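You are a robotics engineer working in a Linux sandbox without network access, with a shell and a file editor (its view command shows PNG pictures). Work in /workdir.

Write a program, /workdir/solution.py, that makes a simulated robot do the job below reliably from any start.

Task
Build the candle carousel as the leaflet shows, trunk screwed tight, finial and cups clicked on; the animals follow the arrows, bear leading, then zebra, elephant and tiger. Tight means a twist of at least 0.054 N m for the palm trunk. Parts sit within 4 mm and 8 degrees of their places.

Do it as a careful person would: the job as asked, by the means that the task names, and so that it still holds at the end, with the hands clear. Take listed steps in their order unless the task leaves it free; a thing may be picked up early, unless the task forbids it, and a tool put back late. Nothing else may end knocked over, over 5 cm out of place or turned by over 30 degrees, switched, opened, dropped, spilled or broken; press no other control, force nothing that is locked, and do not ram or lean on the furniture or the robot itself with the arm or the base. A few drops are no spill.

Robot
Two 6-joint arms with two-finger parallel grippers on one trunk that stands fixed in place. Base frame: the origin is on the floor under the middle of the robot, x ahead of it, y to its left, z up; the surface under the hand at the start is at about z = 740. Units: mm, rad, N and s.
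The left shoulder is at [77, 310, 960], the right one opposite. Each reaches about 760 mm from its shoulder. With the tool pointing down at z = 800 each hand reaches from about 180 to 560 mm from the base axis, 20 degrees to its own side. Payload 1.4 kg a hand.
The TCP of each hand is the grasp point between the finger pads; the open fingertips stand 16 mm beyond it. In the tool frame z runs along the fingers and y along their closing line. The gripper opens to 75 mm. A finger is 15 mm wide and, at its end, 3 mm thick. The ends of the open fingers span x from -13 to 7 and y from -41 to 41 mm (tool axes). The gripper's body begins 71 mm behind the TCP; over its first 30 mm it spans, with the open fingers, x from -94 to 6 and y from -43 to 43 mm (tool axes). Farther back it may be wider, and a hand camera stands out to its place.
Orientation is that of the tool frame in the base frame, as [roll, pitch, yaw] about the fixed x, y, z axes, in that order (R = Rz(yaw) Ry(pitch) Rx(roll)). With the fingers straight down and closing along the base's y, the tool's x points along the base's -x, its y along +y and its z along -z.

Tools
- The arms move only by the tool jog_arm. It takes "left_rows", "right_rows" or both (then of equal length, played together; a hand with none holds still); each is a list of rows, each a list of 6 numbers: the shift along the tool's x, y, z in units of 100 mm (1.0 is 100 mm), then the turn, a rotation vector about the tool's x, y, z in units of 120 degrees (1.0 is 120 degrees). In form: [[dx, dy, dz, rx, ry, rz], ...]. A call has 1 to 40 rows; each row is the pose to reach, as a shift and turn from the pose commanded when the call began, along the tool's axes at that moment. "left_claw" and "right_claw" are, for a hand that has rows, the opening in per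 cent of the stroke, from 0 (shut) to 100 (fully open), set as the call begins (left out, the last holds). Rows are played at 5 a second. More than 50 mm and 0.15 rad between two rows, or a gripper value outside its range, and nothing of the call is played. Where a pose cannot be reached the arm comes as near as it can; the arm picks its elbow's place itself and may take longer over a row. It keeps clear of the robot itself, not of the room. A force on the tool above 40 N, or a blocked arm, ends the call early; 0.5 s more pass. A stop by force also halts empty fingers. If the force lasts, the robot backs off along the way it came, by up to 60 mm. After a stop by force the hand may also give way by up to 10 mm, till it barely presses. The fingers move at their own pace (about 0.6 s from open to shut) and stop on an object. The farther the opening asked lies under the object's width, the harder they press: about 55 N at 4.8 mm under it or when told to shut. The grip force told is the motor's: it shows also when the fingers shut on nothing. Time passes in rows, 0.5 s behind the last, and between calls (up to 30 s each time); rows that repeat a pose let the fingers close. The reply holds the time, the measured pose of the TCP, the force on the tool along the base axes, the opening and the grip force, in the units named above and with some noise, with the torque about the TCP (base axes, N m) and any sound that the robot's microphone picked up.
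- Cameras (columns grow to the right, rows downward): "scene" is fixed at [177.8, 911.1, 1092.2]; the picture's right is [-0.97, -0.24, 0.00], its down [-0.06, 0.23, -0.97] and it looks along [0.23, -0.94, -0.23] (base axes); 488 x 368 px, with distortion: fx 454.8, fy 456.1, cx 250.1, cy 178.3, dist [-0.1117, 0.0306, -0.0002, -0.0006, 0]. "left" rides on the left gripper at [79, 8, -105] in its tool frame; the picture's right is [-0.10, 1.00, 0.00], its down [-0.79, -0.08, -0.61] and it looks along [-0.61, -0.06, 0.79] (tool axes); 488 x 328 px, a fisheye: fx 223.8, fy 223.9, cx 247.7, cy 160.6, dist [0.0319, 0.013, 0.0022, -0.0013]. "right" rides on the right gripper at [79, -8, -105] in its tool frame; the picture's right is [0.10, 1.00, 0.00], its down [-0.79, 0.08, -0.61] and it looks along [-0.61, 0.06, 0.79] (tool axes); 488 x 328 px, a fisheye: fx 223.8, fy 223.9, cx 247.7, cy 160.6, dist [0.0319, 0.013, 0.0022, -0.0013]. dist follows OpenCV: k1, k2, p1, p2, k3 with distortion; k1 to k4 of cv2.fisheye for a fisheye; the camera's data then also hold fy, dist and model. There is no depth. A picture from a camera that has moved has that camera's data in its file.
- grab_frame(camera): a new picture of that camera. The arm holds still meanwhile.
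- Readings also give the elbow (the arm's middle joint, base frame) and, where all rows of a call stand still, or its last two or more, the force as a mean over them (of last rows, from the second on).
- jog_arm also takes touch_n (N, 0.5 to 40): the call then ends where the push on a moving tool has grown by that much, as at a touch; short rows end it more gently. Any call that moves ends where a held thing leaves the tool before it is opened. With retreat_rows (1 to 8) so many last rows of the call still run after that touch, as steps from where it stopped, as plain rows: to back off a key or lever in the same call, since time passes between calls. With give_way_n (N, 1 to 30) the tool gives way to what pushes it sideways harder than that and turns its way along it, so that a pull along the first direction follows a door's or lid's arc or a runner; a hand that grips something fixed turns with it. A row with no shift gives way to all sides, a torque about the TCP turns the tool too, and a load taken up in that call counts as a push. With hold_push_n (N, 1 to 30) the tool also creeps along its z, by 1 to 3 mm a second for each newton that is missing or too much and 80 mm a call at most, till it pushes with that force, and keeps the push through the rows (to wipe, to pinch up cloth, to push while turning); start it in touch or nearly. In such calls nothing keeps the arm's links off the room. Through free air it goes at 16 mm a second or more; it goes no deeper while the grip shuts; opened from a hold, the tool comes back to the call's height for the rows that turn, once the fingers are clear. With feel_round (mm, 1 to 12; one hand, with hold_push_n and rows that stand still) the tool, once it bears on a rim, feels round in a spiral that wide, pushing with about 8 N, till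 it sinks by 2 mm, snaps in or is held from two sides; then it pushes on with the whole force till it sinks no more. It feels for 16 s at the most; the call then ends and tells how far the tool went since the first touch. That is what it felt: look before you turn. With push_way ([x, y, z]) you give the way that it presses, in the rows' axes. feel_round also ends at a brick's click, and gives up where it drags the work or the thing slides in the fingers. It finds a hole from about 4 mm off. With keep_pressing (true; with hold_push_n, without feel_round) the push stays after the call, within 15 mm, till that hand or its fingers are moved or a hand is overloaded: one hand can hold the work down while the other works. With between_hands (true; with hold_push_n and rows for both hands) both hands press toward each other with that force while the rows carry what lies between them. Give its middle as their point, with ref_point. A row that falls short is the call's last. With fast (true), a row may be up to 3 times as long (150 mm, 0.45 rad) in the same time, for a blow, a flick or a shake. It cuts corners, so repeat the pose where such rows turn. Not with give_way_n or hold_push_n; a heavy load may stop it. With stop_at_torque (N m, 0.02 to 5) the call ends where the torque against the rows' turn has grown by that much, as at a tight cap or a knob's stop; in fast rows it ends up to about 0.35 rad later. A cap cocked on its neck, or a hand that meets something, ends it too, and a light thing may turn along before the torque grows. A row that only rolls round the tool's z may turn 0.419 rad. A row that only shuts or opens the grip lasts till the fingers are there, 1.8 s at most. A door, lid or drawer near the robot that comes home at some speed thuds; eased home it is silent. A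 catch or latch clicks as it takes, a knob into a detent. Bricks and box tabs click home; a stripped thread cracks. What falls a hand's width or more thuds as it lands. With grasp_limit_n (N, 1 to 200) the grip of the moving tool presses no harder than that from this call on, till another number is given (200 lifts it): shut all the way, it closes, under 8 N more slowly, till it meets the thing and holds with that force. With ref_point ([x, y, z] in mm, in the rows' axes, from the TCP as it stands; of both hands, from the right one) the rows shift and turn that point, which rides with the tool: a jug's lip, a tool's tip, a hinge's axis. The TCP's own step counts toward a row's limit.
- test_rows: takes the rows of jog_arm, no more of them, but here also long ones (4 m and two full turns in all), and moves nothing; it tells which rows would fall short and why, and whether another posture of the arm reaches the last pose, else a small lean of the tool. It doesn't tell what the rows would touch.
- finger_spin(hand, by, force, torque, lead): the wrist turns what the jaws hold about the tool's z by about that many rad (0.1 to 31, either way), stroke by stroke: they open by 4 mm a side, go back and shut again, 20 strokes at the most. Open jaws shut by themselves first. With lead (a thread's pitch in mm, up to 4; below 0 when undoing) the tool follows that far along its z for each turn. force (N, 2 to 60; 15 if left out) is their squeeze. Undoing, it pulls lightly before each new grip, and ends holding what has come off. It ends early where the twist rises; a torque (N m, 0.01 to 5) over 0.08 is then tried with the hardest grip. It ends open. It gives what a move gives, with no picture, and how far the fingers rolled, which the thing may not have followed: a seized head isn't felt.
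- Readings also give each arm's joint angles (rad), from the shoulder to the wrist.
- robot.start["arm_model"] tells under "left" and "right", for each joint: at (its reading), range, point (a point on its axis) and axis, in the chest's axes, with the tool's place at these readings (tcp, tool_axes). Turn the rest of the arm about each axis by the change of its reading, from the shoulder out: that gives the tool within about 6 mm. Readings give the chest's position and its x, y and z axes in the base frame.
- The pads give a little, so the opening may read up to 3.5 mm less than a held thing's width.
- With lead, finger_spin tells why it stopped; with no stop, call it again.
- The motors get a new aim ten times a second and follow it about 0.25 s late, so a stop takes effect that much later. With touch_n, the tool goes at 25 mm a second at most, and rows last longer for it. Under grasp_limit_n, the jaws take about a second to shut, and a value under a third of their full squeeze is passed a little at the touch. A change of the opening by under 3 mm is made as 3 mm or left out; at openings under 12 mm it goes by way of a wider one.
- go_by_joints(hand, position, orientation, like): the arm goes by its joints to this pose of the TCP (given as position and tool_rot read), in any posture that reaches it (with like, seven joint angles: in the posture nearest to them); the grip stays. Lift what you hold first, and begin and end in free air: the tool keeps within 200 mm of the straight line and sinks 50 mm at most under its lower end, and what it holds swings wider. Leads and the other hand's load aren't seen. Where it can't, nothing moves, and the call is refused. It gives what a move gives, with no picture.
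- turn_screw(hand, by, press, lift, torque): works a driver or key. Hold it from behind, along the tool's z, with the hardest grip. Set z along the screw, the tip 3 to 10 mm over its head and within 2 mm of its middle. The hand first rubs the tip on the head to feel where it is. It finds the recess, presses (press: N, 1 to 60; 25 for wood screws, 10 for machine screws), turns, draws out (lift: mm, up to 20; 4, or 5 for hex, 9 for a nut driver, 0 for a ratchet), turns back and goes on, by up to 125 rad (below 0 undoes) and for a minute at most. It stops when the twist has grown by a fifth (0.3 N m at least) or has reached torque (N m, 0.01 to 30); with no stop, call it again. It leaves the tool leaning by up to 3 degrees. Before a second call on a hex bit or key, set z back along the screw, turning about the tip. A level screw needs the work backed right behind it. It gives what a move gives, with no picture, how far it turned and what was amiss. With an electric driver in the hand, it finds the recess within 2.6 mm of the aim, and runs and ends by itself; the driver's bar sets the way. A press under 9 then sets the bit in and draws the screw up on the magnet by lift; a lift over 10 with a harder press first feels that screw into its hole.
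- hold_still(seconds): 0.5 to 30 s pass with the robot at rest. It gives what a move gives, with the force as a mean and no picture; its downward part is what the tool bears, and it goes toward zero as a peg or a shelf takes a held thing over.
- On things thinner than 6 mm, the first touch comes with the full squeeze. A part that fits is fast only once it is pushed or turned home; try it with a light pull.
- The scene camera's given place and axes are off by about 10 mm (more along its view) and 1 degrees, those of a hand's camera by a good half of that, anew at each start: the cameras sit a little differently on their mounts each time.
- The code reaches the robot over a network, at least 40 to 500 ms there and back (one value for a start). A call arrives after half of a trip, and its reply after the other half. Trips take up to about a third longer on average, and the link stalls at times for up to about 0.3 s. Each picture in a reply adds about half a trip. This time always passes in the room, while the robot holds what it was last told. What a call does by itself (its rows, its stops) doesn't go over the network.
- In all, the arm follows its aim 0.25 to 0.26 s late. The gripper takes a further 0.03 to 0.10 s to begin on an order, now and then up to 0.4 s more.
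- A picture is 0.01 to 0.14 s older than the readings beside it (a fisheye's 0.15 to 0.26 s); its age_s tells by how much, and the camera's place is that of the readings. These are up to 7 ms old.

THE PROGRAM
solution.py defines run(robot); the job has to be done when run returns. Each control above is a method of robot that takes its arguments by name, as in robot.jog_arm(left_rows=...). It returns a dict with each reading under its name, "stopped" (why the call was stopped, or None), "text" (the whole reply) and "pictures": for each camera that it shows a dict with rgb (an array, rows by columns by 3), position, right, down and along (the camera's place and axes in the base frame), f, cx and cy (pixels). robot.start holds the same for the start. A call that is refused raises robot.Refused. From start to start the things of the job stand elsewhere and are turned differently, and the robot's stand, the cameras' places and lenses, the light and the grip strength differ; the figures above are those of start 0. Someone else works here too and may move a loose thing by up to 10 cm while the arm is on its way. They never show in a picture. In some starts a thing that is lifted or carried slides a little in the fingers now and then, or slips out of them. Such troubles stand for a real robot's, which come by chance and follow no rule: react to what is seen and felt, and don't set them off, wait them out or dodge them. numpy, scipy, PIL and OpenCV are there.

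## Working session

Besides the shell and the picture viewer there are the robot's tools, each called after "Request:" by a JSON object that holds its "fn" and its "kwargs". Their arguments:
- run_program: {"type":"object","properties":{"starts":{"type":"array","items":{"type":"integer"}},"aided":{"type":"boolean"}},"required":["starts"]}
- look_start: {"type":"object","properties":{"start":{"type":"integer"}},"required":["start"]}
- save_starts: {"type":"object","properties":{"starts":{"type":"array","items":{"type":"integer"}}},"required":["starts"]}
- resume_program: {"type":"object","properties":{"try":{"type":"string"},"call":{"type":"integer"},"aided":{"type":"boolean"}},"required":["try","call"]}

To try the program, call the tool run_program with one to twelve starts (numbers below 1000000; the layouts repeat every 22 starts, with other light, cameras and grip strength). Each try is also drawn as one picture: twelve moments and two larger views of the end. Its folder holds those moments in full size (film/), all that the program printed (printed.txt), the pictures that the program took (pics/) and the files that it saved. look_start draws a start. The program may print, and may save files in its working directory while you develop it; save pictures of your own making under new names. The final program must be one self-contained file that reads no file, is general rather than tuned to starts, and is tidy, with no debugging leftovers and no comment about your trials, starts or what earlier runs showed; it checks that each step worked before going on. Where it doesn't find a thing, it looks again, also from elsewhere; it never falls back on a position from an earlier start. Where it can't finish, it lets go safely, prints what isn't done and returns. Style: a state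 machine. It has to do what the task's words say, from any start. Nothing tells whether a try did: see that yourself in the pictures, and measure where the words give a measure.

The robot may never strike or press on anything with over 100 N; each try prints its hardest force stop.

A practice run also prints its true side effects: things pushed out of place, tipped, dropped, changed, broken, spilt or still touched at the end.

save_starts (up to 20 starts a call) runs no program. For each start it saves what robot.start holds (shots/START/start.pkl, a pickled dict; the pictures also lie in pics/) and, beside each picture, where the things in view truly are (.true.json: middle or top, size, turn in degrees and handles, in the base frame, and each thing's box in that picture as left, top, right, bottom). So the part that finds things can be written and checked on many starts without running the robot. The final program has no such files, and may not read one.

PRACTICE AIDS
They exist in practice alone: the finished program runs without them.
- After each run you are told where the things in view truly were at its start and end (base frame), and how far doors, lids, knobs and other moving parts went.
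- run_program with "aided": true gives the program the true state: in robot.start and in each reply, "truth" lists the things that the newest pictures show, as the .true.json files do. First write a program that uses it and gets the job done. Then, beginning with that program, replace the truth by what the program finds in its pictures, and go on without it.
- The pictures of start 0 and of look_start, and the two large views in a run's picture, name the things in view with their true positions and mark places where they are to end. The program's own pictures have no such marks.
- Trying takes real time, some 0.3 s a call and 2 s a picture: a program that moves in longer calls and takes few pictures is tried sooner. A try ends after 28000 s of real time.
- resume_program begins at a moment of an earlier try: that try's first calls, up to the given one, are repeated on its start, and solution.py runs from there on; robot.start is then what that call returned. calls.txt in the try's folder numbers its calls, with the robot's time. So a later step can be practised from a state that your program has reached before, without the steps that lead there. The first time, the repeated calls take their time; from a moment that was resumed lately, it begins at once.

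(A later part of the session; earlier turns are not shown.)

```bash
cd /workdir; cat src/f_arm.py src/g_room.py src/h_plan.py
```

```text
# -------------------------------------------------------------------- arms

STIFFNESS = np.array([82, 100, 60, 9, 9, 6.5])           # of the joints' motors, N m per rad
FRICTION = np.array([5, 9, 12, 13, 7, 6]) * 1e-3         # how far a moving joint usually trails its aim, rad
STEP = np.array([0.8, 0.9, 1.0, 1.2, 1.5, 3.0]) * 1e-3   # smaller joint moves are not worth trying
FIRST_JOINT = np.eye(6)[0]


class Trouble(Exception):
    """A step did not go as it should."""


class Arm:
    """Moves one hand to true poses, making up for its calibration, softness and friction."""

    def __init__(self, link, side):
        self.link, self.side, self.calibration = link, side, Calibration(side)
        self.joints, self.play = None, 0.0
        self.lag = np.array([-FRICTION, FRICTION]) / 2
        self.way = np.zeros(6, int)
        self.held = None   # the part in the fingers, placed in the tool's axes

    def read(self, reply):
        q, way = reply[self.side + "_joint angles"], 1 if self.side == "right" else -1
        joints = np.array([way * q[0], q[1], q[3] - np.pi / 2, q[4] - np.pi / 2, -way * (q[5] - np.pi / 2), -way * q[6]])
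        if self.joints is None:
            self.joints, self.aim = joints, joints
        self.play = np.clip(self.play - (joints[0] - self.joints[0]), -PLAY, PLAY)
        self.joints, self.width = joints, reply[self.side + "_width"]
        self.force = np.array(reply[self.side + "_contact_force"])
        self.locate()

    def locate(self):
        self.true_joints = self.calibration.true_joints(self.joints + FIRST_JOINT * self.play)
        self.tcp, self.tool = self.calibration.forward(self.true_joints)

    def load(self):
        """The held part at its place in the room."""
        return self.held.moved(self.tcp + self.tool @ self.held.position, self.tool @ self.held.axes)

    def solve(self, positions, axes):
        """True joint angles for poses, and whether the arm gets there."""
        joints, reach = self.calibration.inverse(np.asarray(positions, float), axes)
        return joints, (reach > 1.5) & (travel_left(joints - self.calibration.values[:6]) > 0.04)

    def line(self, position, axes, pace):
        """True joint angles along a straight line to a pose, in steps of pace mm."""
        twist = turn_between(self.tool, axes)
        count = int(max(1, np.ceil(norm(position - self.tcp) / pace), np.ceil(norm(twist) / 0.1)))
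        shares = np.arange(1, count + 1)[:, None] / count
        path, reached = self.solve(self.tcp + (position - self.tcp) * shares, turn(twist * shares) @ self.tool)
        if not reached[-1]:
            raise Trouble(f"the {self.side} hand cannot reach {np.round(position)}")
        return path

    def drive(self, aims, opening=None, **options):
        """Plays motor aims, in rows that the robot takes; gives the reply."""
        if opening is not None:
            options[self.side + "_claw"] = float(np.clip(opening / 0.75, 0, 100))
        aims = in_steps(self.side, np.vstack([self.aim, aims]), 45, 0.14)
        for first in range(0, len(aims), 40):
            origin, axes = forward(self.side, self.aim)
            places, tools = forward(self.side, aims[first:first + 40])
            rows = np.c_[(places - origin) @ axes / 100, turn_between(np.eye(3), axes.T @ tools) / np.radians(120)]
            reply = self.link.call("jog_arm", **{self.side + "_rows": rows.tolist()}, **options)
            self.aim = aims[first:first + 40][-1]
            if reply["stopped"] or "out of reach" in reply["text"]:
                self.aim = self.joints
                raise Trouble(f"the {self.side} arm stopped: {reply['stopped'] or 'out of reach'}")
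        return reply

    def give(self, true_joints, force):
        """How far the motors' aims must lead for the tool to push with a force."""
        return np.asarray(force, float) @ jacobian(self.side, true_joints)[..., :3, :] / 1000 * (1 / STIFFNESS + SAG)

    def follow(self, path, push=None, learn=True, **options):
        """Goes through true joint angles, each joint led by its friction, and pushing with a force if one is given."""
        self.goal = self.calibration.forward(path[-1])
        at, aim, aims, moved = self.joints + FIRST_JOINT * self.play, self.aim, [], np.zeros(6, bool)
        for wanted in self.calibration.motor_joints(path):
            moving = np.abs(wanted - at) > STEP
            self.way = np.where(moving, wanted > at, self.way)
            lead = self.lag[self.way, range(6)] + FIRST_JOINT * (2 * self.way - 1) * PLAY
            at, aim, moved = np.where(moving, wanted, at), np.where(moving, wanted + lead, aim), moved | moving
            aims.append(aim)
        if push is not None:
            aims = list(np.array(aims) + self.give(path, push))
        reply = self.drive(aims + aims[-1:], **options)
        if learn and push is None:
            seen = np.clip(self.aim - self.joints, -3 * FRICTION, 3 * FRICTION)
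            self.lag[self.way, range(6)] += 0.4 * moved * (seen - self.lag[self.way, range(6)])
        return reply

    def glide(self, position, axes=None, pace=15.0, **options):
        return self.follow(self.line(position, self.goal[1] if axes is None else axes, pace), **options)

    def settle(self, tolerance, tries=3):
        goal = self.goal
        for _ in range(tries):
            if norm((goal[0] - self.tcp) * [1, 1, 0.5]) > tolerance:
                self.glide(*goal)
        return self.tcp - goal[0]

    def relax(self):
        """Takes back whatever the motors lead by beyond their friction."""
        easy = np.clip(self.aim, self.joints - 0.7 * FRICTION, self.joints + 0.7 * FRICTION)
        return self.drive(np.linspace(self.aim, easy, 4)[[1, 2, 3, 3]])

    def grip(self, opening):
        return self.drive([self.aim], opening)

    def anchor(self, position, axes):
        """Goes to a pose in free air by the robot's own means, so that the motors' aim is known."""
        self.link.call("go_by_joints", hand=self.side, position=list(map(float, position)),
                       orientation=Rotation.from_matrix(axes).as_euler("xyz").tolist())
        self.aim = inverse(self.side, np.asarray(position, float), axes)[0]
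        self.goal = self.tcp, self.tool

    def look(self):
        picture = self.link.call("grab_frame", camera=self.side)["pictures"][self.side]
        joints = joints_of_picture(self.side, picture) + FIRST_JOINT * self.play
        return Shot(picture["rgb"], Lens(picture), self.calibration, joints, self.width)


def in_steps(side, corners, shift, swing):
    """Joint angles on the way from the first of some corners through the others, in bounded steps of the tool."""
    steps = []
    for start, end in zip(corners, corners[1:]):
        count = 1
        while True:
            between = np.linspace(start, end, count + 1)
            places, tools = forward(side, between)
            excess = max(norm(np.diff(places, axis=0)).max() / shift, norm(turn_between(tools[:-1], tools[1:])).max() / swing)
            if excess <= 1:
                break
            count = int(np.ceil(count * excess))
        steps.append(between[1:])
    return np.vstack(steps)

# ---------------------------------------------------------- room for the arms

AMPLE = 20.0   # gaps wider than this all count the same, mm


def row_of_balls(start, end, count, radius):
    return np.c_[np.linspace(start, end, count), np.full(count, radius)]


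def finger_balls():
    """Small balls over the finger on the tool's +y side, when it is shut."""
    balls = []
    for z in (14.5, 10, 5, -1, -8, -16, -25, -35, -45, -54):
        back, thick = (np.interp(-z, -FINGER[:, 0], FINGER[:, k]) for k in (1, 2))
        count = int(np.ceil((FINGER_FRONT - back) / (8 - min(z, 0) / 4))) + 1
        balls.append(row_of_balls([back + 1.5, thick - 1.5, z], [FINGER_FRONT - 1.5, thick - 1.5, z], count, 1.5))
        if z < -5:
            balls.append(row_of_balls([back + 1.5, 1.5, z], [FINGER_FRONT - 1.5, 1.5, z], 2, 1.5))
    return np.vstack(balls)


FINGER_BALLS = finger_balls()
PALM_BALLS = np.vstack([row_of_balls([-82, y, -72], [-6, y, -72], 5, 14) for y in (-32, -11, 11, 32)]
                       + [row_of_balls([-44, 0, -100], [-44, 0, -190], 5, 31), [-82, 0, -98, 20],
                          row_of_balls([-5, 0, -125], [65, 0, -125], 7, 9)])


def hand_balls(side, width):
    """Balls (x, y, z, radius) that fill a hand, in the tool's axes; the camera's come last."""
    finger = FINGER_BALLS + [0, width / 2, 0, 0]
    place, axes = MOUNT[side]
    camera = place - 16 * axes[:, 2]
    return np.vstack([finger, finger * [1, -1, 1, 1], PALM_BALLS, np.r_[place, 15],
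                      row_of_balls(camera - 10 * axes[:, 0], camera + 10 * axes[:, 0], 3, 17)])


def link_balls(side, joints):
    """Centres and radii of balls that fill the wrist motor, the forearm and the upper arm."""
    origins, joint_axes, _, _ = chain(side, joints)
    shoulder, elbow, hinge, wrist = np.moveaxis(origins[:, 1:5], 1, 0)
    centres = [wrist + 48 * joint_axes[:, 4], *np.linspace(hinge, elbow, 7), *np.linspace(elbow, shoulder, 6)[1:-1]]
    return np.stack(centres, 1), np.r_[38.0, [46] * 11]


BODY = [Thing("body", [65, 0, 450], shape=Shape(block(200, 880, 400, plain=True)))] + [
    Thing("shoulder", SHOULDER[side] - [0, 0, 110], shape=Shape(rod(66, 160, plain=True))) for side in SIDES]
IDLE_HAND = Shape(block(200, 125, 260, plain=True))


def wind_up(arm, joints, push):
    """How poor postures are for pushing down: the motors' aim must lead far, and yet be a pose that the robot takes."""
    aims = joints + arm.give(joints, -push * UP)
    tcp, tool = forward(arm.side, aims)
    balls = hand_balls(arm.side, 20)[-len(PALM_BALLS) - 4:]
    links, link_radii = link_balls(arm.side, aims)
    centres = np.concatenate([tcp[:, None], tcp[:, None] + balls[:, :3] @ tool.mT, links[:, :8]], 1)
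    gaps = BODY[0].distance(centres.reshape(-1, 3), 80).reshape(centres.shape[:2]) - np.r_[55, balls[:, 3], link_radii[:8]]
    allowed = (gaps > 8).all(1) & (travel_left(aims - arm.calibration.values[:6]) > 0.05)
    return np.where(allowed, (norm(tcp - forward(arm.side, joints)[0]) / 160) ** 2, np.inf)


class Room:
    """What the arms have to keep clear of."""

    def __init__(self, arms):
        self.arms, self.things, self.clutter = arms, [], []

    def gaps(self, arm, joints, width, load=None, skip=()):
        """For rows of true joint angles: each ball's gap to the nearest obstacle, and the gap it needs at least."""
        tcp, tool = arm.calibration.forward(joints)
        balls = hand_balls(arm.side, width)
        count = len(balls)
        if load is not None:
            balls = np.vstack([balls, np.c_[load.point(load.shape.skin), np.zeros(len(load.shape.skin))]])
        links, link_radii = link_balls(arm.side, joints)
        centres = np.concatenate([tcp[:, None] + balls[:, :3] @ tool.mT, links[:, :8]], 1)
        radii = np.r_[balls[:, 3], link_radii[:8]]
        points, limit = centres.reshape(-1, 3), np.tile(radii + AMPLE, len(joints))
        idle = [Thing("hand", a.tcp + a.tool @ [5, 0, 16], a.tool @ DOWN, IDLE_HAND) for a in self.arms if a is not arm]
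        distance = np.minimum(points[:, 2] - TABLE, limit)
        for thing in BODY + idle + self.clutter + self.things:
            if thing not in skip:
                distance = thing.distance(points, distance.clip(0))
        gaps = distance.reshape(len(joints), -1) - radii
        own_arm = (norm(centres[:, count - 2, None] - links[:, 2:]) - link_radii[2:]).min(1) - radii[count - 2]
        gaps[:, count - 2] = np.minimum(gaps[:, count - 2], own_arm)
        return gaps, np.r_[np.interp(norm(balls[:, :3]), [15, 60, 130], [1.0, 2.5, 3.5]), [3.0] * 8]

    def clear(self, arm, joints, width, load=None, skip=(), margin=0.0):
        gaps, least = self.gaps(arm, joints, width, load, skip)
        return (gaps > np.maximum(least, margin)).all(1)

    def rate(self, arm, positions, axes, width, load=None, skip=(), push=0.0):
        """How awkward poses are for an arm: infinite where they are out of reach, have no room or cannot push so hard."""
        joints, reach = arm.calibration.inverse(positions, axes)
        travel = travel_left(joints - arm.calibration.values[:6])
        cost = np.where((reach > 4) & (travel > 0.08), 0.0, np.inf)
        if push:
            cost[np.isfinite(cost)] = wind_up(arm, joints[np.isfinite(cost)], push)
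        usable = np.flatnonzero(np.isfinite(cost))
        for rows in np.array_split(usable, len(usable) // 400 + 1) if len(usable) else ():
            gaps, least = self.gaps(arm, joints[rows], width, load, skip)
            tight = (np.maximum(1 - gaps / (4.5 * least), 0) ** 2).sum(1)
            strain = (3 * np.exp(-reach[rows] / 12) + 3 * np.exp(-travel[rows] / 0.15)
                      + 0.3 * joints[rows, 5] ** 2 + 0.8 * joints[rows, 4] ** 2)
            cost[rows] += np.where((gaps > least).all(1), 2 * np.sqrt(tight) + strain, np.inf)
        return cost

    def exits(self, arm, joints, width, load):
        """Straight ways from a posture out into the open: for each of some heights the shortest."""
        tcp, tool = arm.calibration.forward(joints)
        gaps, least = self.gaps(arm, joints[None], width, load)
        allowed = np.minimum(least, gaps[0] - 1)
        inward = unit((SHOULDER[arm.side] - tcp) * [1, 1, 0])
        for level in np.arange(TABLE + 45, TABLE + 340, 30):
            found = None
            for back, pull in ((0, 0), (40, 0), (0, 50), (90, 0), (40, 60), (0, 130), (90, 90), (60, 180)):
                corner = tcp - back * tool[:, 2]
                end = corner + pull * inward + UP * max(level - corner[2], 0)
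                places = np.vstack([np.linspace(a, b, int(np.ceil(norm(b - a) / 12)) + 1)[1:]
                                    for a, b in ((tcp, corner), (corner, end))] + [end])
                path, reached = arm.solve(places, tool[None])
                if reached.all():
                    gaps = self.gaps(arm, path, width, load)[0]
                    if (gaps > allowed).all() and gaps[-1].min() > 13:
                        found = path
                        break
            yield found

    def route(self, arm, goal, width):
        """True joint angles that lead an arm, with what it holds, to a goal past all obstacles, and no higher than need be."""
        start = arm.true_joints
        direct = in_steps(arm.side, [start, goal], 12, 0.08)
        gaps, least = self.gaps(arm, np.vstack([start, direct]), width, arm.held)
        ramp = np.minimum(np.arange(len(gaps)), np.arange(len(gaps))[::-1])[:, None]
        if len(direct) < 12 and (gaps >= np.minimum(gaps[[0, -1]].min(0) - 1 + ramp, 12)).all():
            return in_steps(arm.side, [start, goal], 20, 0.1)
        for out, into in zip(self.exits(arm, start, width, arm.held), self.exits(arm, goal, width, arm.held)):
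            if out is None or into is None:
                continue
            tcp, tool = arm.calibration.forward((out[-1] + into[-1]) / 2)
            for pull in (0, 60, 130):
                middle, reached = arm.solve(tcp + pull * unit((SHOULDER[arm.side] - tcp) * [1, 1, 0]), tool)
                corners = [out[-1], middle, into[-1]]
                if reached and self.clear(arm, in_steps(arm.side, corners, 15, 0.08), width, arm.held, margin=12).all():
                    return np.vstack([out[-1::-2][::-1], in_steps(arm.side, corners, 36, 0.12), into[::-1][::2], goal])
        raise Trouble(f"no way for the {arm.side} hand")

# ------------------------------------------------- planning grips and moves

SPINS = rot_z(np.radians(np.arange(0, 360, 10)))
PICK_SLACK, DROP_SLACK = 14.0, 8.0   # how much wider than a part the fingers stand, mm
EXTRA_MOVE = 6.0                     # the cost of setting a part down on the way

# Where a part is gripped: heights over its underside, and its width there.
GRIPS = {"collar": ((9,), 20), "turntable": ((25,), 20), "trunk": ((60, 50, 38), 17.5), "crown": ((16.5,), 16),
         "fan": ((21,), 22), "finial": ((15.5,), 20.5), "cup": ((23, 26), 17.5), "candle": ((43, 31), 13),
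         **{name: ((24,), 13) for name in ANIMALS}}


class Holds:
    """Ways to hold a part: its places and axes in the tool's axes, its width, and how poor each way is."""

    def __init__(self, name, positions, axes, widths, costs):
        self.name, self.positions, self.axes, self.widths, self.costs = name, positions, axes, widths, costs

    @classmethod
    def of(cls, name):
        heights, width = GRIPS[name]
        grips = [([0, 0, height], 0.0, width, 0.5 * k) for k, height in enumerate(heights)]
        if name in ANIMALS:
            tail, nose = SHAPES[name].box[:, 0]
            grips += [([0, 0, heights[0]], np.pi, width, 0.0)]
            grips += [([(tail + nose) / 2, 0, heights[0]], spin, nose - tail, 4.0) for spin in (-np.pi / 2, np.pi / 2)]
        rows = [([0, 0, depth] - tool_axes(spin, pitch).T @ point, tool_axes(spin, pitch).T, width,
                 cost + (depth / 10) ** 2 + 0.8 * (pitch - 0.2) ** 2)
                for point, spin, width, cost in grips for pitch in np.radians(np.arange(-175, 181, 5)) for depth in (3, 7, 11)]
        positions, axes, widths, costs = map(np.array, zip(*rows))
        fingers = np.array([hand_balls("right", width + 3)[:2 * len(FINGER_BALLS), :3] for width in widths])
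        gaps = SHAPES[name].distance(((fingers - positions[:, None]) @ axes - UP).reshape(-1, 3)).reshape(len(rows), -1)
        free = gaps.min(1) > 1.5
        return cls(name, positions[free], axes[free], widths[free], costs[free])

    @classmethod
    def single(cls, held):
        return cls(held.name, held.position[None], held.axes[None], np.array([held.width]), np.zeros(1))

    def thing(self, row):
        held = Thing(self.name, self.positions[row], self.axes[row])
        held.width = self.widths[row]
        return held

    def rate(self, room, arm, thing, slack, lifts, among=None, skip=(), push=0.0):
        """For each hold the cost and the pose of the handiest way to have the part at a place, and at heights over it."""
        spins = np.eye(3)[None] if self.name in ANIMALS else SPINS
        tools = (thing.axes @ spins)[None] @ self.axes.mT[:, None]
        places = thing.position - np.matvec(tools, self.positions[:, None])
        costs = np.where((tools[..., 2, 2] < 0.1) & (tools[..., 2, 0] < 0.75) & (np.abs(tools[..., 2, 1]) < 0.45),
                         10 * tools[..., 2, 1] ** 2, np.inf)
        if among is not None:
            costs[~among] = np.inf
        for width in np.unique(self.widths):
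            for lift in lifts:
                open_ = np.isfinite(costs) & (self.widths == width)[:, None]
                costs[open_] += room.rate(arm, places[open_] + lift * UP, tools[open_], width + slack, skip=skip,
                                          push=push * (lift == lifts[0])) / len(lifts)
        rows, best = np.arange(len(costs)), costs.argmin(1)
        return costs[rows, best], places[rows, best], tools[rows, best]


def plan_transfer(room, part, seats, spots, shunned):
    """The first move of the best way to bring a part to one of some seats, over rests on the table if need be.

    Gives its cost, the arm, the hold and where the part is to go; shunned moves count as poor.
    """
    holds = Holds.of(part.name)

    def rate(thing, slack, lifts, skip):
        return np.array([holds.rate(room, arm, thing, slack, lifts, skip=skip)[0] for arm in room.arms]) + holds.costs / 2

    start = rate(part, PICK_SLACK, (0, 25), ())
    for side, held in shunned:
        alike = np.exp(-(norm(turn_between(holds.axes, held.axes[None])) / 0.25) ** 2) if held.name == part.name else 0
        start[SIDES.index(side)] += 4 * alike
    stops = list(seats)
    costs = [rate(seat.thing(), DROP_SLACK, seat.lifts(), [part]) + seat.cost for seat in seats]
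    if np.isfinite(start).any() and min((start + c).min() for c in costs) > EXTRA_MOVE + 4:
        upright = part.axes[2, 2] > 0.9
        attitudes = [np.eye(3)] + ([] if upright else [part.axes] if part.axes[2, 2] > -0.7 else [rot_y(np.pi / 2)])
        rests = [resting(part.name, spot, rot_z(yaw) @ axes) for spot in spots for axes in attitudes
                 for yaw in (np.arange(9) * 2 * np.pi / 9 if part.name in ANIMALS or axes[2, 2] < 0.9 else [0.0])]
        at_rest = np.array([rate(rest, PICK_SLACK, (0, 25), [part]) for rest in rests])
        onward = np.min(costs, 0)
        for _ in range(2):
            to_go = (at_rest + onward).min((1, 2)) + EXTRA_MOVE
            onward = np.minimum(onward, (at_rest + to_go[:, None, None]).min(0))
        stops += rests
        costs += list(at_rest + to_go[:, None, None])
    total = start + np.array(costs)
    stop, side, row = np.unravel_index(total.argmin(), total.shape)
    return total.min(), room.arms[side], holds.thing(row), stops[stop]


# How far a part goes down from its first touch to its seat, and how much of that it may fall.
FITS = {"collar": (42, 30), "turntable": (26, 12), "trunk": (9, 4), "crown": (60, 45), "fan": (38, 24), "finial": (10, 2),
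        "cup": (9, 0), "candle": (16, 5), **{name: (7, 0) for name in ANIMALS}}


class Seat:
    """The place of a part on the thing that takes it."""

    def __init__(self, name, host, position, yaw=0.0, cost=0.0):
        self.name, self.host, self.position, self.yaw, self.cost = name, host, np.array(position, float), yaw, cost
        self.depth, self.fall = FITS[name]

    def thing(self):
        return Thing(self.name, self.host.point(self.position), rot_z(self.host.yaw() + self.yaw))

    def lifts(self):
        return self.fall, self.depth + 6
```

```bash
cd /workdir; cat src/k_hand.py src/x_arm.py src/x_e31.py src/x_e32.py; cat h9.py lib.py
```

```text
# ------------------------------------------------------ picking and placing

GOOD_MATCH = 0.45
HOST_DOUBT = {"base": doubt(2, 0.03, 0.4), "turntable": doubt(1.5, 0.08, 0.4), "trunk": doubt(1.5, 0, 0.4, 0.006),
              "fan": doubt(1.5, 0, 0.4), "cup": doubt(1.5, 0, 0.4)}
PECKS = np.array([[0, 0, 0], [0, 0, 0]] + [radius * heading(2.4 * k) for k, radius in enumerate(np.linspace(1.3, 3.2, 10))])


def trace(*words):
    pass


class Lost(Trouble):
    """A thing is not where it was thought to be."""


class Worker:
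    """The moves of one arm with the parts."""

    def __init__(self, arm, room):
        self.arm, self.room = arm, room

    def go(self, position, axes, opening=None):
        arm = self.arm
        goal, reached = arm.solve(position, axes)
        if not reached:
            raise Trouble(f"the {arm.side} hand cannot reach {np.round(position)}")
        if opening is not None and opening < arm.width - 3:
            arm.grip(opening)
        path = self.room.route(arm, goal, arm.width)
        arm.follow(path, learn=len(path) < 12)
        if opening is not None and opening > arm.width + 3:
            arm.grip(opening)

    def views(self, position, axes, opening=None):
        """Pictures from both sides of a pose, and then from the pose itself."""
        arm = self.arm
        across = unit(axes[:, 1] * [1, 1, 0])
        across = across if across @ (arm.tcp - position) > 0 else -across
        inward = unit((SHOULDER[arm.side] - position) * [1, 1, 0])
        shots = []
        for way in (across, -across):
            places = position + [[side, up, pull] for side in (45, 30) for up in (30, 55, 10) for pull in (0, 35)] @ np.array([way, UP, inward])
            joints, usable = arm.solve(places, axes[None])
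            usable &= self.room.clear(arm, joints, opening or arm.width, arm.held, margin=8)
            if usable.any():
                self.go(places[usable.argmax()], axes, opening)
                shots.append(arm.look())
        self.go(position, axes, opening)
        return shots + [arm.look()]

    def refit(self, thing, shots, prior, **options):
        others = [t for t in self.room.things if t is not thing] + ([self.arm.load()] if self.arm.held else [])
        found = fit(thing, shots, prior, others, **options)
        trace("refit", thing.name, found.position, "moved", found.position - thing.position, found.match)
        if found.match < GOOD_MATCH:
            raise Lost(f"the {thing.name} is not where it was")
        thing.take(found)

    def pose_for(self, held, thing, slack, lifts):
        cost, places, tools = Holds.single(held).rate(self.room, self.arm, thing, slack, lifts)
        if not np.isfinite(cost[0]):
            raise Trouble(f"no room for the {self.arm.side} hand at the {thing.name}")
        return places[0], tools[0]

    def look_in_hand(self, shot, prior):
        """Finds how the held part sits in the fingers."""
        arm = self.arm
        expected = arm.held.moved(shot.tcp + shot.tool @ arm.held.position, shot.tool @ arm.held.axes)
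        to_room = np.kron(np.eye(2), shot.tool)
        found = fit(expected, [shot], to_room @ prior @ to_room.T, pivot=shot.tcp + 6 * shot.tool[:, 2])
        trace("in hand", arm.width, found.position - expected.position, np.degrees(turn_between(expected.axes, found.axes)), found.match)
        if found.match > GOOD_MATCH:
            arm.held.take(found.moved((found.position - shot.tcp) @ shot.tool, shot.tool.T @ found.axes))
        return found.match

    def pick(self, part, held):
        arm, opening = self.arm, held.width + PICK_SLACK
        position, axes = self.pose_for(held, part, PICK_SLACK, (0, 25))
        shots = self.views(position + 25 * UP, axes, opening)
        upright = part.axes[2, 2] > 0.98
        self.refit(part, shots, doubt(2.5, 0.05 if part.name in ANIMALS or not upright else 0.0, 0.4, 0 if upright else 0.03))
        position, axes = self.pose_for(held, part, PICK_SLACK, (0, 25))
        if norm(turn_between(axes, arm.goal[1])) > 0.1:
            self.go(position + 25 * UP, axes)
        arm.glide(position + 12 * UP, axes)
        arm.glide(position)
        error = arm.settle(0.8)
        tcp, tool = arm.tcp, arm.tool
        arm.grip(0)
        trace("picked", part.name, error, arm.width, arm.tcp - tcp)
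        if not held.width - 6 < arm.width < held.width + 3:
            arm.grip(opening)
            raise Lost(f"the fingers missed the {part.name}")
        shift = (part.position - tcp) @ tool - held.position
        held.position = held.position + shift * [1, 0, 1]
        arm.held = held
        self.room.things.remove(part)
        arm.glide(arm.tcp + 25 * UP, pace=8)
        self.look_in_hand(arm.look(), np.diag([0.8, 0.4, 0.8, 0.01, 0.03, 0.01]) ** 2)

    def release(self):
        arm = self.arm
        part = arm.load()
        arm.relax()
        opening, arm.held = arm.held.width + DROP_SLACK, None
        arm.grip(opening)
        self.room.things.append(part)
        return part

    def set_down(self, rest):
        arm = self.arm
        position, axes = self.pose_for(arm.held, rest, DROP_SLACK, (0, 25))
        self.go(position + 20 * UP, axes)
        arm.glide(position + 6 * UP)
        arm.glide(position, pace=4)
        part = self.release()
        part.take(rest.moved(np.r_[part.position[:2], rest.position[2]]))
        return part

    def insert(self, seat):
        """Brings the held part over its seat and tries it there till it goes in."""
        arm = self.arm
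        position, axes = self.pose_for(arm.held, seat.thing(), DROP_SLACK, seat.lifts())
        shots = self.views(position + (seat.depth + 16) * UP, axes)
        need = min(seat.depth - seat.fall, 8)
        for offset in PECKS:
            self.refit(seat.host, shots, HOST_DOUBT[seat.host.name])
            self.look_in_hand(shots[-1], np.diag([0.5, 0.3, 0.5, 0.01, 0.02, 0.01]) ** 2)
            target = seat.thing()
            if seat.name not in ANIMALS:
                target.axes = rot_z(bearing(np.cross(axes[:, 1], UP)) - bearing(np.cross(arm.held.axes[1], UP)))
            axes = target.axes @ arm.held.axes.T
            position = target.position - axes @ arm.held.position + offset
            touch = position + seat.depth * UP
            arm.glide(touch + 9 * UP, axes)
            arm.glide(touch + 3 * UP, pace=6)
            error = arm.settle(0.6)
            arm.glide(touch - (need + 2) * UP, pace=4, learn=False)
            sunk = touch[2] - arm.tcp[2]
            trace("peck", offset, error, "to", arm.tcp - touch, arm.force)
            if sunk > need / 2 + 0.5:
                return position
            arm.glide(touch + 14 * UP, pace=6, learn=False)
            shots = shots[:2] + [arm.look()]
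        raise Trouble(f"the {seat.name} does not go in")
import pickle,time,os
np.set_printoptions(precision=1,suppress=True,linewidth=190)
LOG=[]
def trace(*w): print('  %d'%X.calls,*[('%.2f'%x if isinstance(x,float) else x) for x in w])
def extra(r):
    return [l for l in r['text'].split('\n') if not l.startswith(('t:','left_','right_','chest','right joints allow','left joints allow'))]
def ori(y=0,p=0,r=0): return tool_axes(*np.radians([y,p,r]))
def yp(R): return '%d/%d'%(np.degrees(bearing(np.cross(R[:,1],UP))),np.degrees(np.arctan2(-R[2,0],-R[2,2])))
class X:
    robot=None; truth={}; calls=0; W={}; all=None
    @staticmethod
    def call(name,**kw):
        r=getattr(X.robot,name)(**kw); X.calls+=1
        for t in r.get('truth') or []: X.truth[t['name']]=t
        X.all=r.get('truth')
        if 't' in r:
            X.last=r
            for a in X.arms: a.read(r)
            ex=[l for l in extra(r) if 'heard' in l or 'reach' in l]
            if r['stopped'] or ex: print('   [%d %s]'%(X.calls,name),r['stopped'],ex,r.get('heard'))
        return r
call=X.call
def tr(name): return [t for n,t in X.truth.items() if name in n][0]
def trs(name): t=tr(name); return f"{name}{[int(v) for v in t['centre']]} y{t['yaw']:.0f} T{t['tilt']}"
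_look=Arm.look
def look(a,tag=None):
    sh=_look(a); sh.tag=tag; sh.truth=X.all; sh.call=X.calls; LOG.append(sh); return sh
Arm.look=look
def save():
    pickle.dump([dict(rgb=x.rgb,side=x.side,joints=x.joints,width=x.width,tag=x.tag or x.call,truth=x.truth,slack=x.slack) for x in LOG],open('shots.pkl','wb'))
    pickle.dump({a.side:vars(a.calibration) for a in X.arms},open('cal.pkl','wb'))
def flat(t): return t and {k:v for k,v in vars(t).items() if k!='shape'}
def unflat(d):
    if d: t=Thing(d['name'],d['position']); vars(t).update(d); return t
def mark(name):
    print('MARK',name,X.calls); pickle.dump((X.calls,X.truth,[flat(t) for t in X.room.things],[{k:(vars(v) if k=='calibration' else flat(v) if k=='held' else v) for k,v in vars(a).items() if k!='link'} for a in X.arms]),open('m_'+name+'.pkl','wb'))
def begin(robot,resume):
    X.robot=robot; X.arms=a,b=Arm(X,'right'),Arm(X,'left'); X.room=Room(X.arms); X.last=robot.start
    X.calls,X.truth,W,st=pickle.load(open('/workdir/runs/'+resume.replace('/','/m_')+'.pkl','rb'))
    X.room.things=[Thing(*v) for v in W.values()] if isinstance(W,dict) else [unflat(d) for d in W]
    for x,d in zip(X.arms,st): vars(x.calibration).update(d.pop('calibration')); vars(x).update(d); x.held=unflat(x.held)
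    X.room.clutter=[Thing('leaflet',[700,-135,740],rot_y(0.3),Shape(block(80,420,300,plain=True))),Thing('wall',[400,-490,740],shape=Shape(block(500,40,300,plain=True))),Thing('tea',[440,330,740],shape=Shape(block(290,200,70,plain=True)))]
    return Worker(a,X.room),Worker(b,X.room),X.room
def get(name,k=0): return [t for t in X.room.things if t.name==name][k]
PARK={'right':([280,-320,1000],ori(0,15)),'left':([280,380,1000],ori(0,15))}
def park(w): w.go(np.array(PARK[w.arm.side][0],float),PARK[w.arm.side][1])
def transfer(ws,room,part,seats,spots):
    while True:
        t0=time.process_time(); cost,arm,held,stop=plan_transfer(room,part,seats,spots,[]); w=ws[SIDES.index(arm.side)]
        print('plan',part.name,'%.1f'%cost,arm.side,yp(held.axes.T),held.position,'seat' if isinstance(stop,Seat) else (stop.position,np.degrees(bearing(stop.axes[:,2]))),'%.1fs'%(time.process_time()-t0))
        o=ws[1-SIDES.index(arm.side)]
        if norm(o.arm.tcp-PARK[o.arm.side][0])>30: park(o)
        w.pick(part,held)
        if isinstance(stop,Seat): return w,stop
        part=w.set_down(stop); print(trs(part.name))
VIEWS=[(290,330,960,0,-12,0),(420,330,950,0,0,0),(550,320,950,0,22,0),(520,200,960,20,30,-25),(400,230,950,80,5,0),(300,130,950,30,-5,0),(430,110,960,25,8,20),(550,100,960,20,42,0),(420,170,950,-30,18,-15),(370,170,960,-70,5,10),(330,270,1000,0,30,25),(300,20,1000,35,25,-20),(400,0,980,60,35,0),(470,260,1090,0,35,0)]
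def run(robot):
    X.robot=robot; X.arms=a,b=Arm(X,'right'),Arm(X,'left'); X.room=Room(X.arms); X.last=robot.start
    for x in X.arms: x.read(robot.start); x.anchor(*forward(x.side,x.joints))
    def swing(x,p,R): x.follow(in_steps(x.side,[x.true_joints,x.solve(p,R)[0]],44,0.13),learn=False)
    try:
        swing(b,[280,400,1000],ori(0,15))
        for x,sg in ((a,1),(b,-1)):
            for px,y,z,yaw,pitch,roll in VIEWS:
                swing(x,[px,-sg*y,z],ori(sg*yaw,pitch,sg*roll)); x.look('cal')
            swing(x,*PARK[x.side])
        call('hold_still',seconds=0.5); mark('toured')
    finally: save()
def run(robot):
    try:
        R,L,room=begin(robot,'041_start61/toured'); a=R.arm
        K,V=pickle.load(open('/workdir/runs/041_start61/found.pkl','rb')); room.things=[unflat(d) for d in K]; room.clutter=[]
        for x,v in zip(X.arms,V): x.calibration.values=v; x.locate()
        B=get('base'); T=ori(22-25,30); p=B.point([0,0,42])-T@[0,0,3]
        sh=R.views(p+40*UP,T,30); R.refit(B,sh,doubt(2,.03,.4)); p=B.point([0,0,42])-T@[0,0,3]
        a.glide(p+20*UP); a.glide(p); a.settle(0.8); a.grip(0); print(a.width,a.force,trs('base'))
        c=B.point([0,0,42]); p=a.tcp.copy(); T=a.tool.copy()
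        for k in range(1,4):
            a.glide(p+k*np.array([-15,-16,0]),T,pace=6,learn=False); a.look(); print(a.tcp-a.goal[0],a.force,trs('base'))
        p=a.tcp.copy()
        for k in range(1,4):
            a.glide(p,rot_z(k*0.3)@T,pace=6,learn=False); a.look(); print(a.tcp-a.goal[0],np.degrees(turn_between(a.goal[1],a.tool)),a.force,trs('base'))
        a.relax(); a.grip(30); a.glide(a.tcp+60*UP); a.look()
    finally: save()
from lib import *
from h8 import show
import time
for k in map(int,sys.argv[1:]):
    S,c=load_all(k); T=truth_things(all_truth(S)); t0=time.time(); C=[c['right'],c['left']]
    ch=Chart(S,[140,-600],[800,300]); K=[]
    for names in (['base','rack'],['turntable'],['fan','crown']): K+=ch.find(names,K,3)
    level_by(K,S,C); ch=Chart(S,[140,-600],[800,300])
    K+=ch.find(['trunk']+['candle']*4,K)
    F=ch.find(list(ANIMALS)+['collar','finial']+['cup']*4,K); K+=F
    out=[]
    for f in F:
        riv=[x for x in ch.sightings if norm(x.middle()-f.middle())<20 and (x.name!=f.name or abs(x.axes[2]@f.axes[2])<0.9 or x.axes[2,2]*f.axes[2,2]<-0.5 or (not is_round(f.name,f.axes) and norm(turn_between(x.axes,f.axes))>1))]
        r=max(riv,key=lambda x:x.merit) if riv else None
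        far=[x.merit for x in ch.sightings if x.name==f.name and all(norm(x.middle()-g.middle())>20 for g in F)]
        e=min([norm((x.middle()-f.middle())[:2]) for x in T if x.name==f.name]+[99]); x=[x for x in T if x.name==f.name]
        bad=(f.name!='cup' and e>7) or (f.name in ANIMALS and abs(wrap(f.yaw()-x[0].yaw()))>0.15) or (f.name!='finial' and f.axes[2,2]<0.98)
        out.append('%s%s %d+%d/%s%.2f/%.1f'%('***' if bad else '',f.name[0]+f.name[1],f.match*100,f.score*100,r.name[:3] if r else '',r.merit if r else 0,max(far+[0])))
    refit_all(K,S,2.5); z=np.array([t.bounds()[0][2]+1-t.floor for t in K]); level_by(K,S,C)
    E=np.array([(t.middle()-x.middle())[:2] for t in K for x in T if x.name==t.name and norm(x.middle()-t.middle())<10])
    print('L%d'%k,len(K),len(E),'%.0fs'%(time.time()-t0),' '.join(out),flush=True)
    pickle.dump(([{k:v for k,v in vars(t).items() if k!='shape'} for t in K],[x.values for x in C]),open(f'runs/{RUNS[k]}/found.pkl','wb'))
import pickle,sys,numpy as np,cv2
exec(''.join(open('/workdir/src/'+f).read() for f in sorted(f for f in __import__('os').listdir('/workdir/src') if f[0]<'x' and f.endswith('.py'))))
from viz import *
import json,glob
np.set_printoptions(precision=2,suppress=True,linewidth=190)
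def load(run):
    d=pickle.load(open(f'/workdir/runs/{run}/shots.pkl','rb')); c=pickle.load(open(f'/workdir/runs/{run}/cal.pkl','rb'))
    cals={}
    for s in SIDES:
        cals[s]=Calibration(s); v=c[s].get('values',np.zeros(15)); cals[s].values[:len(v)]=v
    lens={}
    for s in SIDES:
        j=json.load(open((sorted(glob.glob(f'/workdir/runs/{run}/pics/*_{s}.json'))+[f'/workdir/start0/pics/000_{s}.json'])[0]))
        j['rgb']=d[0]['rgb']; lens[s]=Lens(j)
    o=[]
    for x in d:
        sh=Shot(x['rgb'],lens[x['side']],cals[x['side']],x['joints'],x['width']); sh.slack=x['slack']; sh.locate(); sh.tag=x['tag']; sh.truth=x['truth']; o.append(sh)
    return o,cals

SC=np.r_[[1e3]*6,1,1,1,[1e3]*3,1,1,1,1e3,1e3]
def load_old(run):
    L=pickle.load(open('/workdir/runs/'+run+'/log.pkl','rb')); cal={s:Calibration(s) for s in SIDES}; shots=[]; play={s:0 for s in SIDES}; lastq={}
    for r in L:
        if 'cmd' in r:
            s=r['cmd'][0]; q0=(1 if s=='right' else -1)*r[s+'_joint angles'][0]; w=r[s+'_width']
            play[s]=np.clip(play[s]-(q0-lastq.get(s,q0)),-PLAY,PLAY); lastq[s]=q0
        elif r['tag'] in('cal','claw'):
            s=list(r['pictures'])[0]; p=r['pictures'][s]; q=joints_of_picture(s,p); q[0]+=play[s]
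            shots.append(Shot(p['rgb'],Lens(p),cal[s],q,w)); shots[-1].truth=r.get('truth'); shots[-1].tag=r['tag']
    return shots,cal

def overlay(s,things,half=None,px=380,others=(),dots=True):
    t=things[0]; half=half or norm(np.ptp(t.shape.box,axis=0))*0.55; p=t.middle(); sc=px/2/half
    d=unit(p-s.place); ex=unit(np.cross(d,UP)); ey=np.cross(ex,d)
    im=plane_view(s.rgb,s.pixels,p,ex,ey,(-half,half),(-half,half),sc,0)
    for t in things if dots else []:
        P,_=visible_edges(s,t,[o for o in list(things)+list(others) if o is not t]); v=P-s.place; Q=s.place+v*(norm(p-s.place)/(v@d))[:,None]-p
        for u,w in zip((Q@ex+half)*sc,(half-Q@ey)*sc): cv2.circle(im,(int(u*8),int(w*8)),6,(255,255,0),-1,cv2.LINE_AA,3)
    return im
def truth_things(T):
    o=[]
    for t in T:
        n=t['name'].split()[-1]; R=rot_z(np.radians(t['yaw'])); th=Thing(n,[0,0,0],R)
        c=th.shape.box.mean(0)
        if n in('bear','zebra','elephant','tiger'): x=th.shape.solids[1].outline[:,0]; c[0]=(x.min()+x.max())/2
        th.position=np.array(t['centre'])-R@c
        if not t['tilt']: th.position[2]=t['foot_top_z'][0]
        th.tilt=t['tilt']; o.append(th)
    C=sorted([t for t in o if t.name=='candle'],key=lambda t:t.position[0])
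    if len(C)==4 and all(abs(t.position[2]-748)<1 for t in C):
        R=rot_z(bearing(C[3].position-C[0].position)); r=Thing('rack',np.mean([t.position for t in C],0)-R@RACK_CANDLES.mean(0),R); r.tilt=0; o.append(r)
    return o
def all_truth(S):
    T={}
    for s in S:
        for t in s.truth or []: T[(t['name'],tuple(t['centre']))]=t
    return list(T.values())
def best_shots(S,t,n=6):
    p=t.middle(); o=[s for s in S if in_view(s,p[None])[0]]; o.sort(key=lambda s:norm(s.place-p)); return o[:n]
def load_cal(run,upto=None):
    import os
    f=f'/workdir/runs/{run}/d{upto}.pkl'; S,c=load(run); n=upto or sum(s.tag=='cal' for s in S)
    if os.path.exists(f):
        v,sl=pickle.load(open(f,'rb'))
        for s in SIDES: c[s].values=v[s]
        for s,x in zip(S,sl): s.slack=x
    else:
        for s in S: s.slack=np.zeros(6); s.locate()
        calibrate(S[:n],[c['right'],c['left']]); pickle.dump(({s:c[s].values for s in SIDES},[s.slack for s in S]),open(f,'wb'))
    for s in S: s.locate(); s.covered=hand_mask(s,3)
    return S,c
RUNS=[f'040_start{n}' for n in range(44,55)]+[f'041_start{n}' for n in range(55,66)]
def mosaic(S,z=750.,step=1.):
    xs=np.arange(900,120,-step); ys=np.arange(620,-620,-step); P=np.stack(np.broadcast_arrays(xs[:,None],ys[None],z),-1)
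    best=np.zeros(P.shape[:2]); im=np.zeros(P.shape,np.uint8)
    for s in S:
        v=s.place-P; q=unit(v)[...,2]**4/norm(v)*in_view(s,P); m=q>best; best[m]=q[m]; im[m]=sample(s.rgb,s.pixels(P))[m]
    im=np.ascontiguousarray(im[...,::-1])
    for x in range(200,900,100): im[int((900-x)/step),::6]=(255,255,0); cv2.putText(im,str(x),(2,int((900-x)/step)),0,.4,(0,255,255))
    for y in range(-600,601,100): im[::6,int((620-y)/step)]=(255,255,0); cv2.putText(im,str(y),(int((620-y)/step),im.shape[0]-4),0,.4,(0,255,255))
    return im
def load_all(k):
    S,c=load_cal(RUNS[k])
    for side in SIDES: c[side].table_hue=table_hue([s for s in S if s.side==side])
    return S,c
PAL=np.array([[0,0,0],[110,110,110],[255,255,255],[255,120,60],[160,220,240],[0,220,255],[30,60,130],[0,128,255],[0,0,255],[0,200,0]],np.uint8)
def load_found(k):
    S,c=load_all(k); K,V=pickle.load(open(f'/workdir/runs/{RUNS[k]}/found.pkl','rb'))
    for s,v in zip(SIDES,V): c[s].values=v
    for s in S: s.locate()
    o=[]
    for d in K: t=Thing(d['name'],d['position']); vars(t).update(d); o.append(t)
    return S,c,o
```

```bash
cd /workdir; cat h12.py; for f in x_e19 x_e20 x_e21 x_e22 x_e23 x_e24 x_e25; do echo "## $f"; cat src/$f.py; done
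```

```text
from lib import *
import time
ims=[]
for k in map(int,sys.argv[1:]):
    S,c,K=load_found(k); t=time.time(); C=Clutter(S,K); print(time.time()-t)
    H=np.minimum(C.heights,200); im=cv2.applyColorMap((H*1.27).astype(np.uint8),cv2.COLORMAP_JET); g=np.full(H.shape,90,np.uint8)
    im[H==0]=g[H==0][:,None]; im=cv2.resize(im[::-1,::-1],None,fx=2.4,fy=2.4,interpolation=0)
    for t in K:
        P=t.point(t.shape.skin); uv=np.c_[(660-P[:,1])*.4,(900-P[:,0])*.4]; cv2.polylines(im,[cv2.convexHull(uv.astype(np.int32))],True,(255,255,255))
    cv2.putText(im,'L%d'%k,(5,20),0,.7,(0,255,255),2); ims.append(im)
sheet('v/a.png',ims,3)
## x_e19
def run(robot):
    try:
        a,b=begin(robot,'014_start32/cal'); out=[]
        a.swing([380,-200,1020],ori(45,30)); a.swing([400,-110,1040],ori(90,50))
        for R,w in ((ori(0,0),75),(ori(60,0),75),(ori(-90,0),75),(ori(-90,0),20),(ori(-40,50),20),(ori(0,0),0)):
            b.swing([400,70,950],R,opening=w); b.drive([b.aim]*3); look(a,'other'); out.append((b.true_joints,b.tcp,b.tool,b.width))
        pickle.dump(out,open('other.pkl','wb'))
    finally: save()
## x_e20
def transfer(ws,room,part,seats,spots):
    while True:
        t0=time.process_time(); cost,arm,held,stop=plan_transfer(room,part,seats,spots,[]); w=ws[SIDES.index(arm.side)]
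        print('plan',part.name,'%.1f'%cost,arm.side,yp(held.axes.T),held.position,'seat' if isinstance(stop,Seat) else (stop.position,np.degrees(bearing(stop.axes[:,2]))),'%.1fs'%(time.process_time()-t0))
        o=ws[1-SIDES.index(arm.side)]
        if norm(o.arm.tcp-PARK[o.arm.side][0])>30: park(o)
        w.pick(part,held)
        if isinstance(stop,Seat): return w,stop
        part=w.set_down(stop); print(trs(part.name))
def run(robot):
    try:
        ws=begin(robot,'024_start32/finial'); room=ws[2]; R,L=ws[:2]
        room.things=[t for t in room.things if t.name not in('cup','bear')]+[Thing('cup',[x,y,740]) for x,y in((603,104),(603,-56),(310,172),(237,52))]
        for n,z in (('crown',878),('fan',900)): get(n).position[2]=z; get(n).axes=np.eye(3)
        get('fan').shape=Shape(tube(11,3.3,28),rod(66,13,plain=True),pin(3,38,28,1))
        get('rack').position+=[4,2,0]
        for w in (R,L):
            w.arm.goal=w.arm.tcp,w.arm.tool; park(w); w.arm.anchor(*PARK[w.arm.side])
        seat=Seat('finial',get('fan'),[0,0,28])
        w,seat=transfer(ws,room,get('finial'),[seat],np.array([[300,-60],[330,-270],[450,-300],[492,175.]])); a=w.arm; mark('held')
        p=w.insert(seat); print(yp(a.tool),trs('finial')); mark('in')
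        for F in (3,6,9,12,15,18,21):
            a.follow(a.solve(p[None],a.goal[1][None])[0],push=-F*UP); print(F,a.tcp-p,a.force,trs('finial'),trs('base'))
        a.look()
    finally: save()
## x_e21
def run(robot):
    try:
        ws=begin(robot,'026_start32/in'); room=ws[2]; R,L=ws[:2]; a=L.arm
        f=L.release(); print(f.position,trs('finial')); park(L); print(trs('finial'))
        a=R.arm; f.take(Thing('finial',get('fan').point([0,0,30]))); top=f.point([0,0,26.5]); axes=ori(27,15)
        p=top-axes@[1.5,0,15.5]
        S=R.views(p+15*UP,axes,0); R.refit(f,S,doubt(1,0,1.5,0.02)); mark('over')
        p=f.point([0,0,26.5])-axes@[1.5,0,15.5]; a.glide(p+4*UP); a.settle(0.5)
        for F in (0,4,8,12,16,20,24):
            r=a.follow(a.solve(p[None],a.goal[1][None])[0],push=-F*UP); print(F,a.tcp-p,a.force,trs('finial'),trs('base'),extra(r))
        a.look(); a.relax(); a.glide(p+20*UP); a.look(); print(trs('finial'),list(r)); mark('pressed')
    finally: save()
## x_e22
def run(robot):
    try:
        ws=begin(robot,'027_start32/over'); room=ws[2]; R,L=ws[:2]; a=R.arm; f=get('finial'); axes=ori(27,12)
        a.grip(34); p=f.point([0,0,15.5])-axes@[0,0,5]; a.glide(p+15*UP,axes); a.glide(p); a.settle(0.5); a.grip(0); p=a.tcp.copy(); print(a.width,trs('finial')); mark('gripped')
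        q=a.true_joints.copy(); base=a.aim.copy(); fix=np.zeros(6)
        for F in (4,8,12,16,20,24,28,32,36):
            r=a.drive(np.r_[np.linspace(a.aim,base+fix+a.give(q,-F*UP),3)[1:],[base+fix+a.give(q,-F*UP)]]); print(F,a.tcp-p,np.degrees(turn_between(axes,a.tool)),a.force,trs('finial'),trs('base'),extra(r))
            fix-=0.7*np.linalg.solve(jacobian(a.side,q),np.r_[(a.tcp-p)*[1,1,0],0,0,0])
        a.look(); a.relax(); a.glide(p+6*UP,pace=2,learn=False); print(a.tcp-p,a.force,trs('finial'),trs('turntable')); a.glide(p,pace=2,learn=False); a.grip(34); a.glide(p+30*UP); a.look(); mark('pressed')
    finally: save()
## x_e23
def cups(): return [(t['centre'],t['yaw'],t['tilt']) for t in X.all or [] if 'cup' in t['name']]
def run(robot):
    try:
        ws=begin(robot,'028_start32/pressed'); room=ws[2]; R,L=ws[:2]; B=get('base'); park(R)
        get('fan').shape=Shape(tube(11,3.3,28),rod(66,13,plain=True),pin(3,38,28,1))
        seats=[Seat('cup',B,STUD_RADIUS*heading(a+np.pi/4)+[0,0,BASE_TOP]) for a in QUARTERS]
        w,seat=transfer(ws,room,get('cup',1),seats,np.array([[300,-60],[330,-270],[450,-300],[492,175.]])); a=w.arm; mark('held')
        p=w.insert(seat); print(yp(a.tool),seat.thing().position,cups()); mark('in')
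        a.glide(p,learn=False); p=a.tcp.copy(); q=a.true_joints.copy(); base=a.aim.copy(); fix=np.zeros(6); axes=a.tool
        for F in (3,6,9,12,15,18,21,24):
            g=a.give(q,-F*UP)
            if abs(g).max()>0.24: break
            r=a.drive(np.r_[np.linspace(a.aim,base+fix+g,3)[1:],[base+fix+g]]); print(F,'%.2f'%abs(g).max(),a.tcp-p,np.degrees(turn_between(axes,a.tool)),a.force,trs('base'))
            fix-=0.7*np.linalg.solve(jacobian(a.side,q),np.r_[(a.tcp-p)*[1,1,0],0,0,0])
            if r.get('heard'): break
        a.look(); print(cups()); a.relax(); mark('pressed')
    finally: save()
## x_e24
def run(robot):
    try:
        ws=begin(robot,'029_start32/pressed'); room=ws[2]; R,L=ws[:2]; B=get('base'); a=L.arm
        p=a.tcp.copy(); q=a.true_joints.copy(); base=a.aim.copy(); axes=a.tool
        try:
          for F in (8,11,12,13,14,15,16,17,18,20,22,24):
            g=a.give(q,-F*UP)
            r=a.drive(np.r_[np.linspace(a.aim,base+g,3)[1:],[base+g]*2]); print(F,(a.aim-a.joints)*1e3,a.tcp-p,a.force,trs('base'))
            if r.get('heard'): break
        except Trouble as e: print(F,(base+g-a.joints)*1e3,a.tcp-p,a.force)
        a.relax(); print(a.tcp-p,a.force); a.look(); a.glide(p,axes,learn=False); mark('again')
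        for F in (10,15,20):
            r=call('jog_arm',left_rows=[[0]*6]*8,hold_push_n=F,push_way=(forward(a.side,a.aim)[1].T@-UP).tolist()); print(F,r['t'],a.tcp-p,a.force,trs('base'),extra(r))
        a.look()
    finally: save()
## x_e25
def cups(): return [(t['centre'],t['foot_top_z'],t['yaw'],t['tilt']) for t in X.all or [] if 'cup' in t['name']]
def run(robot):
    try:
        ws=begin(robot,'014_start32/cal'); room=ws[2]; R,L=ws[:2]; B=get('base')
        for w in (R,L): w.arm.anchor(*forward(w.arm.side,w.arm.joints))
        print([(t.name,t.position) for t in room.things])
        seats=[Seat('cup',B,STUD_RADIUS*heading(a+np.pi/4)+[0,0,BASE_TOP]) for a in QUARTERS]
        w,seat=transfer(ws,room,get('cup',0),seats,np.array([[300,-60],[330,-270],[450,-300],[492,175.]])); a=w.arm; mark('held')
        p=w.insert(seat); print(yp(a.tool),seat.thing().position,cups()); mark('in')
        a.glide(p,learn=False); p=a.tcp.copy(); q=a.true_joints.copy(); base=a.aim.copy(); fix=np.zeros(6); axes=a.tool
        for F in (3,6,9,12,15,18,21,24,28,32,36):
            g=a.give(q,-F*UP)
            if abs(g).max()>0.3: break
            r=a.drive(np.r_[np.linspace(a.aim,base+fix+g,3)[1:],[base+fix+g]]); print(F,'%.2f'%abs(g).max(),a.tcp-p,np.degrees(turn_between(axes,a.tool)),a.force,trs('base'),cups())
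            fix-=0.7*np.linalg.solve(jacobian(a.side,q),np.r_[(a.tcp-p)*[1,1,0],0,0,0])
            if r.get('heard'): break
        a.look(); print(cups()); a.relax(); mark('pressed')
    finally: save()
```

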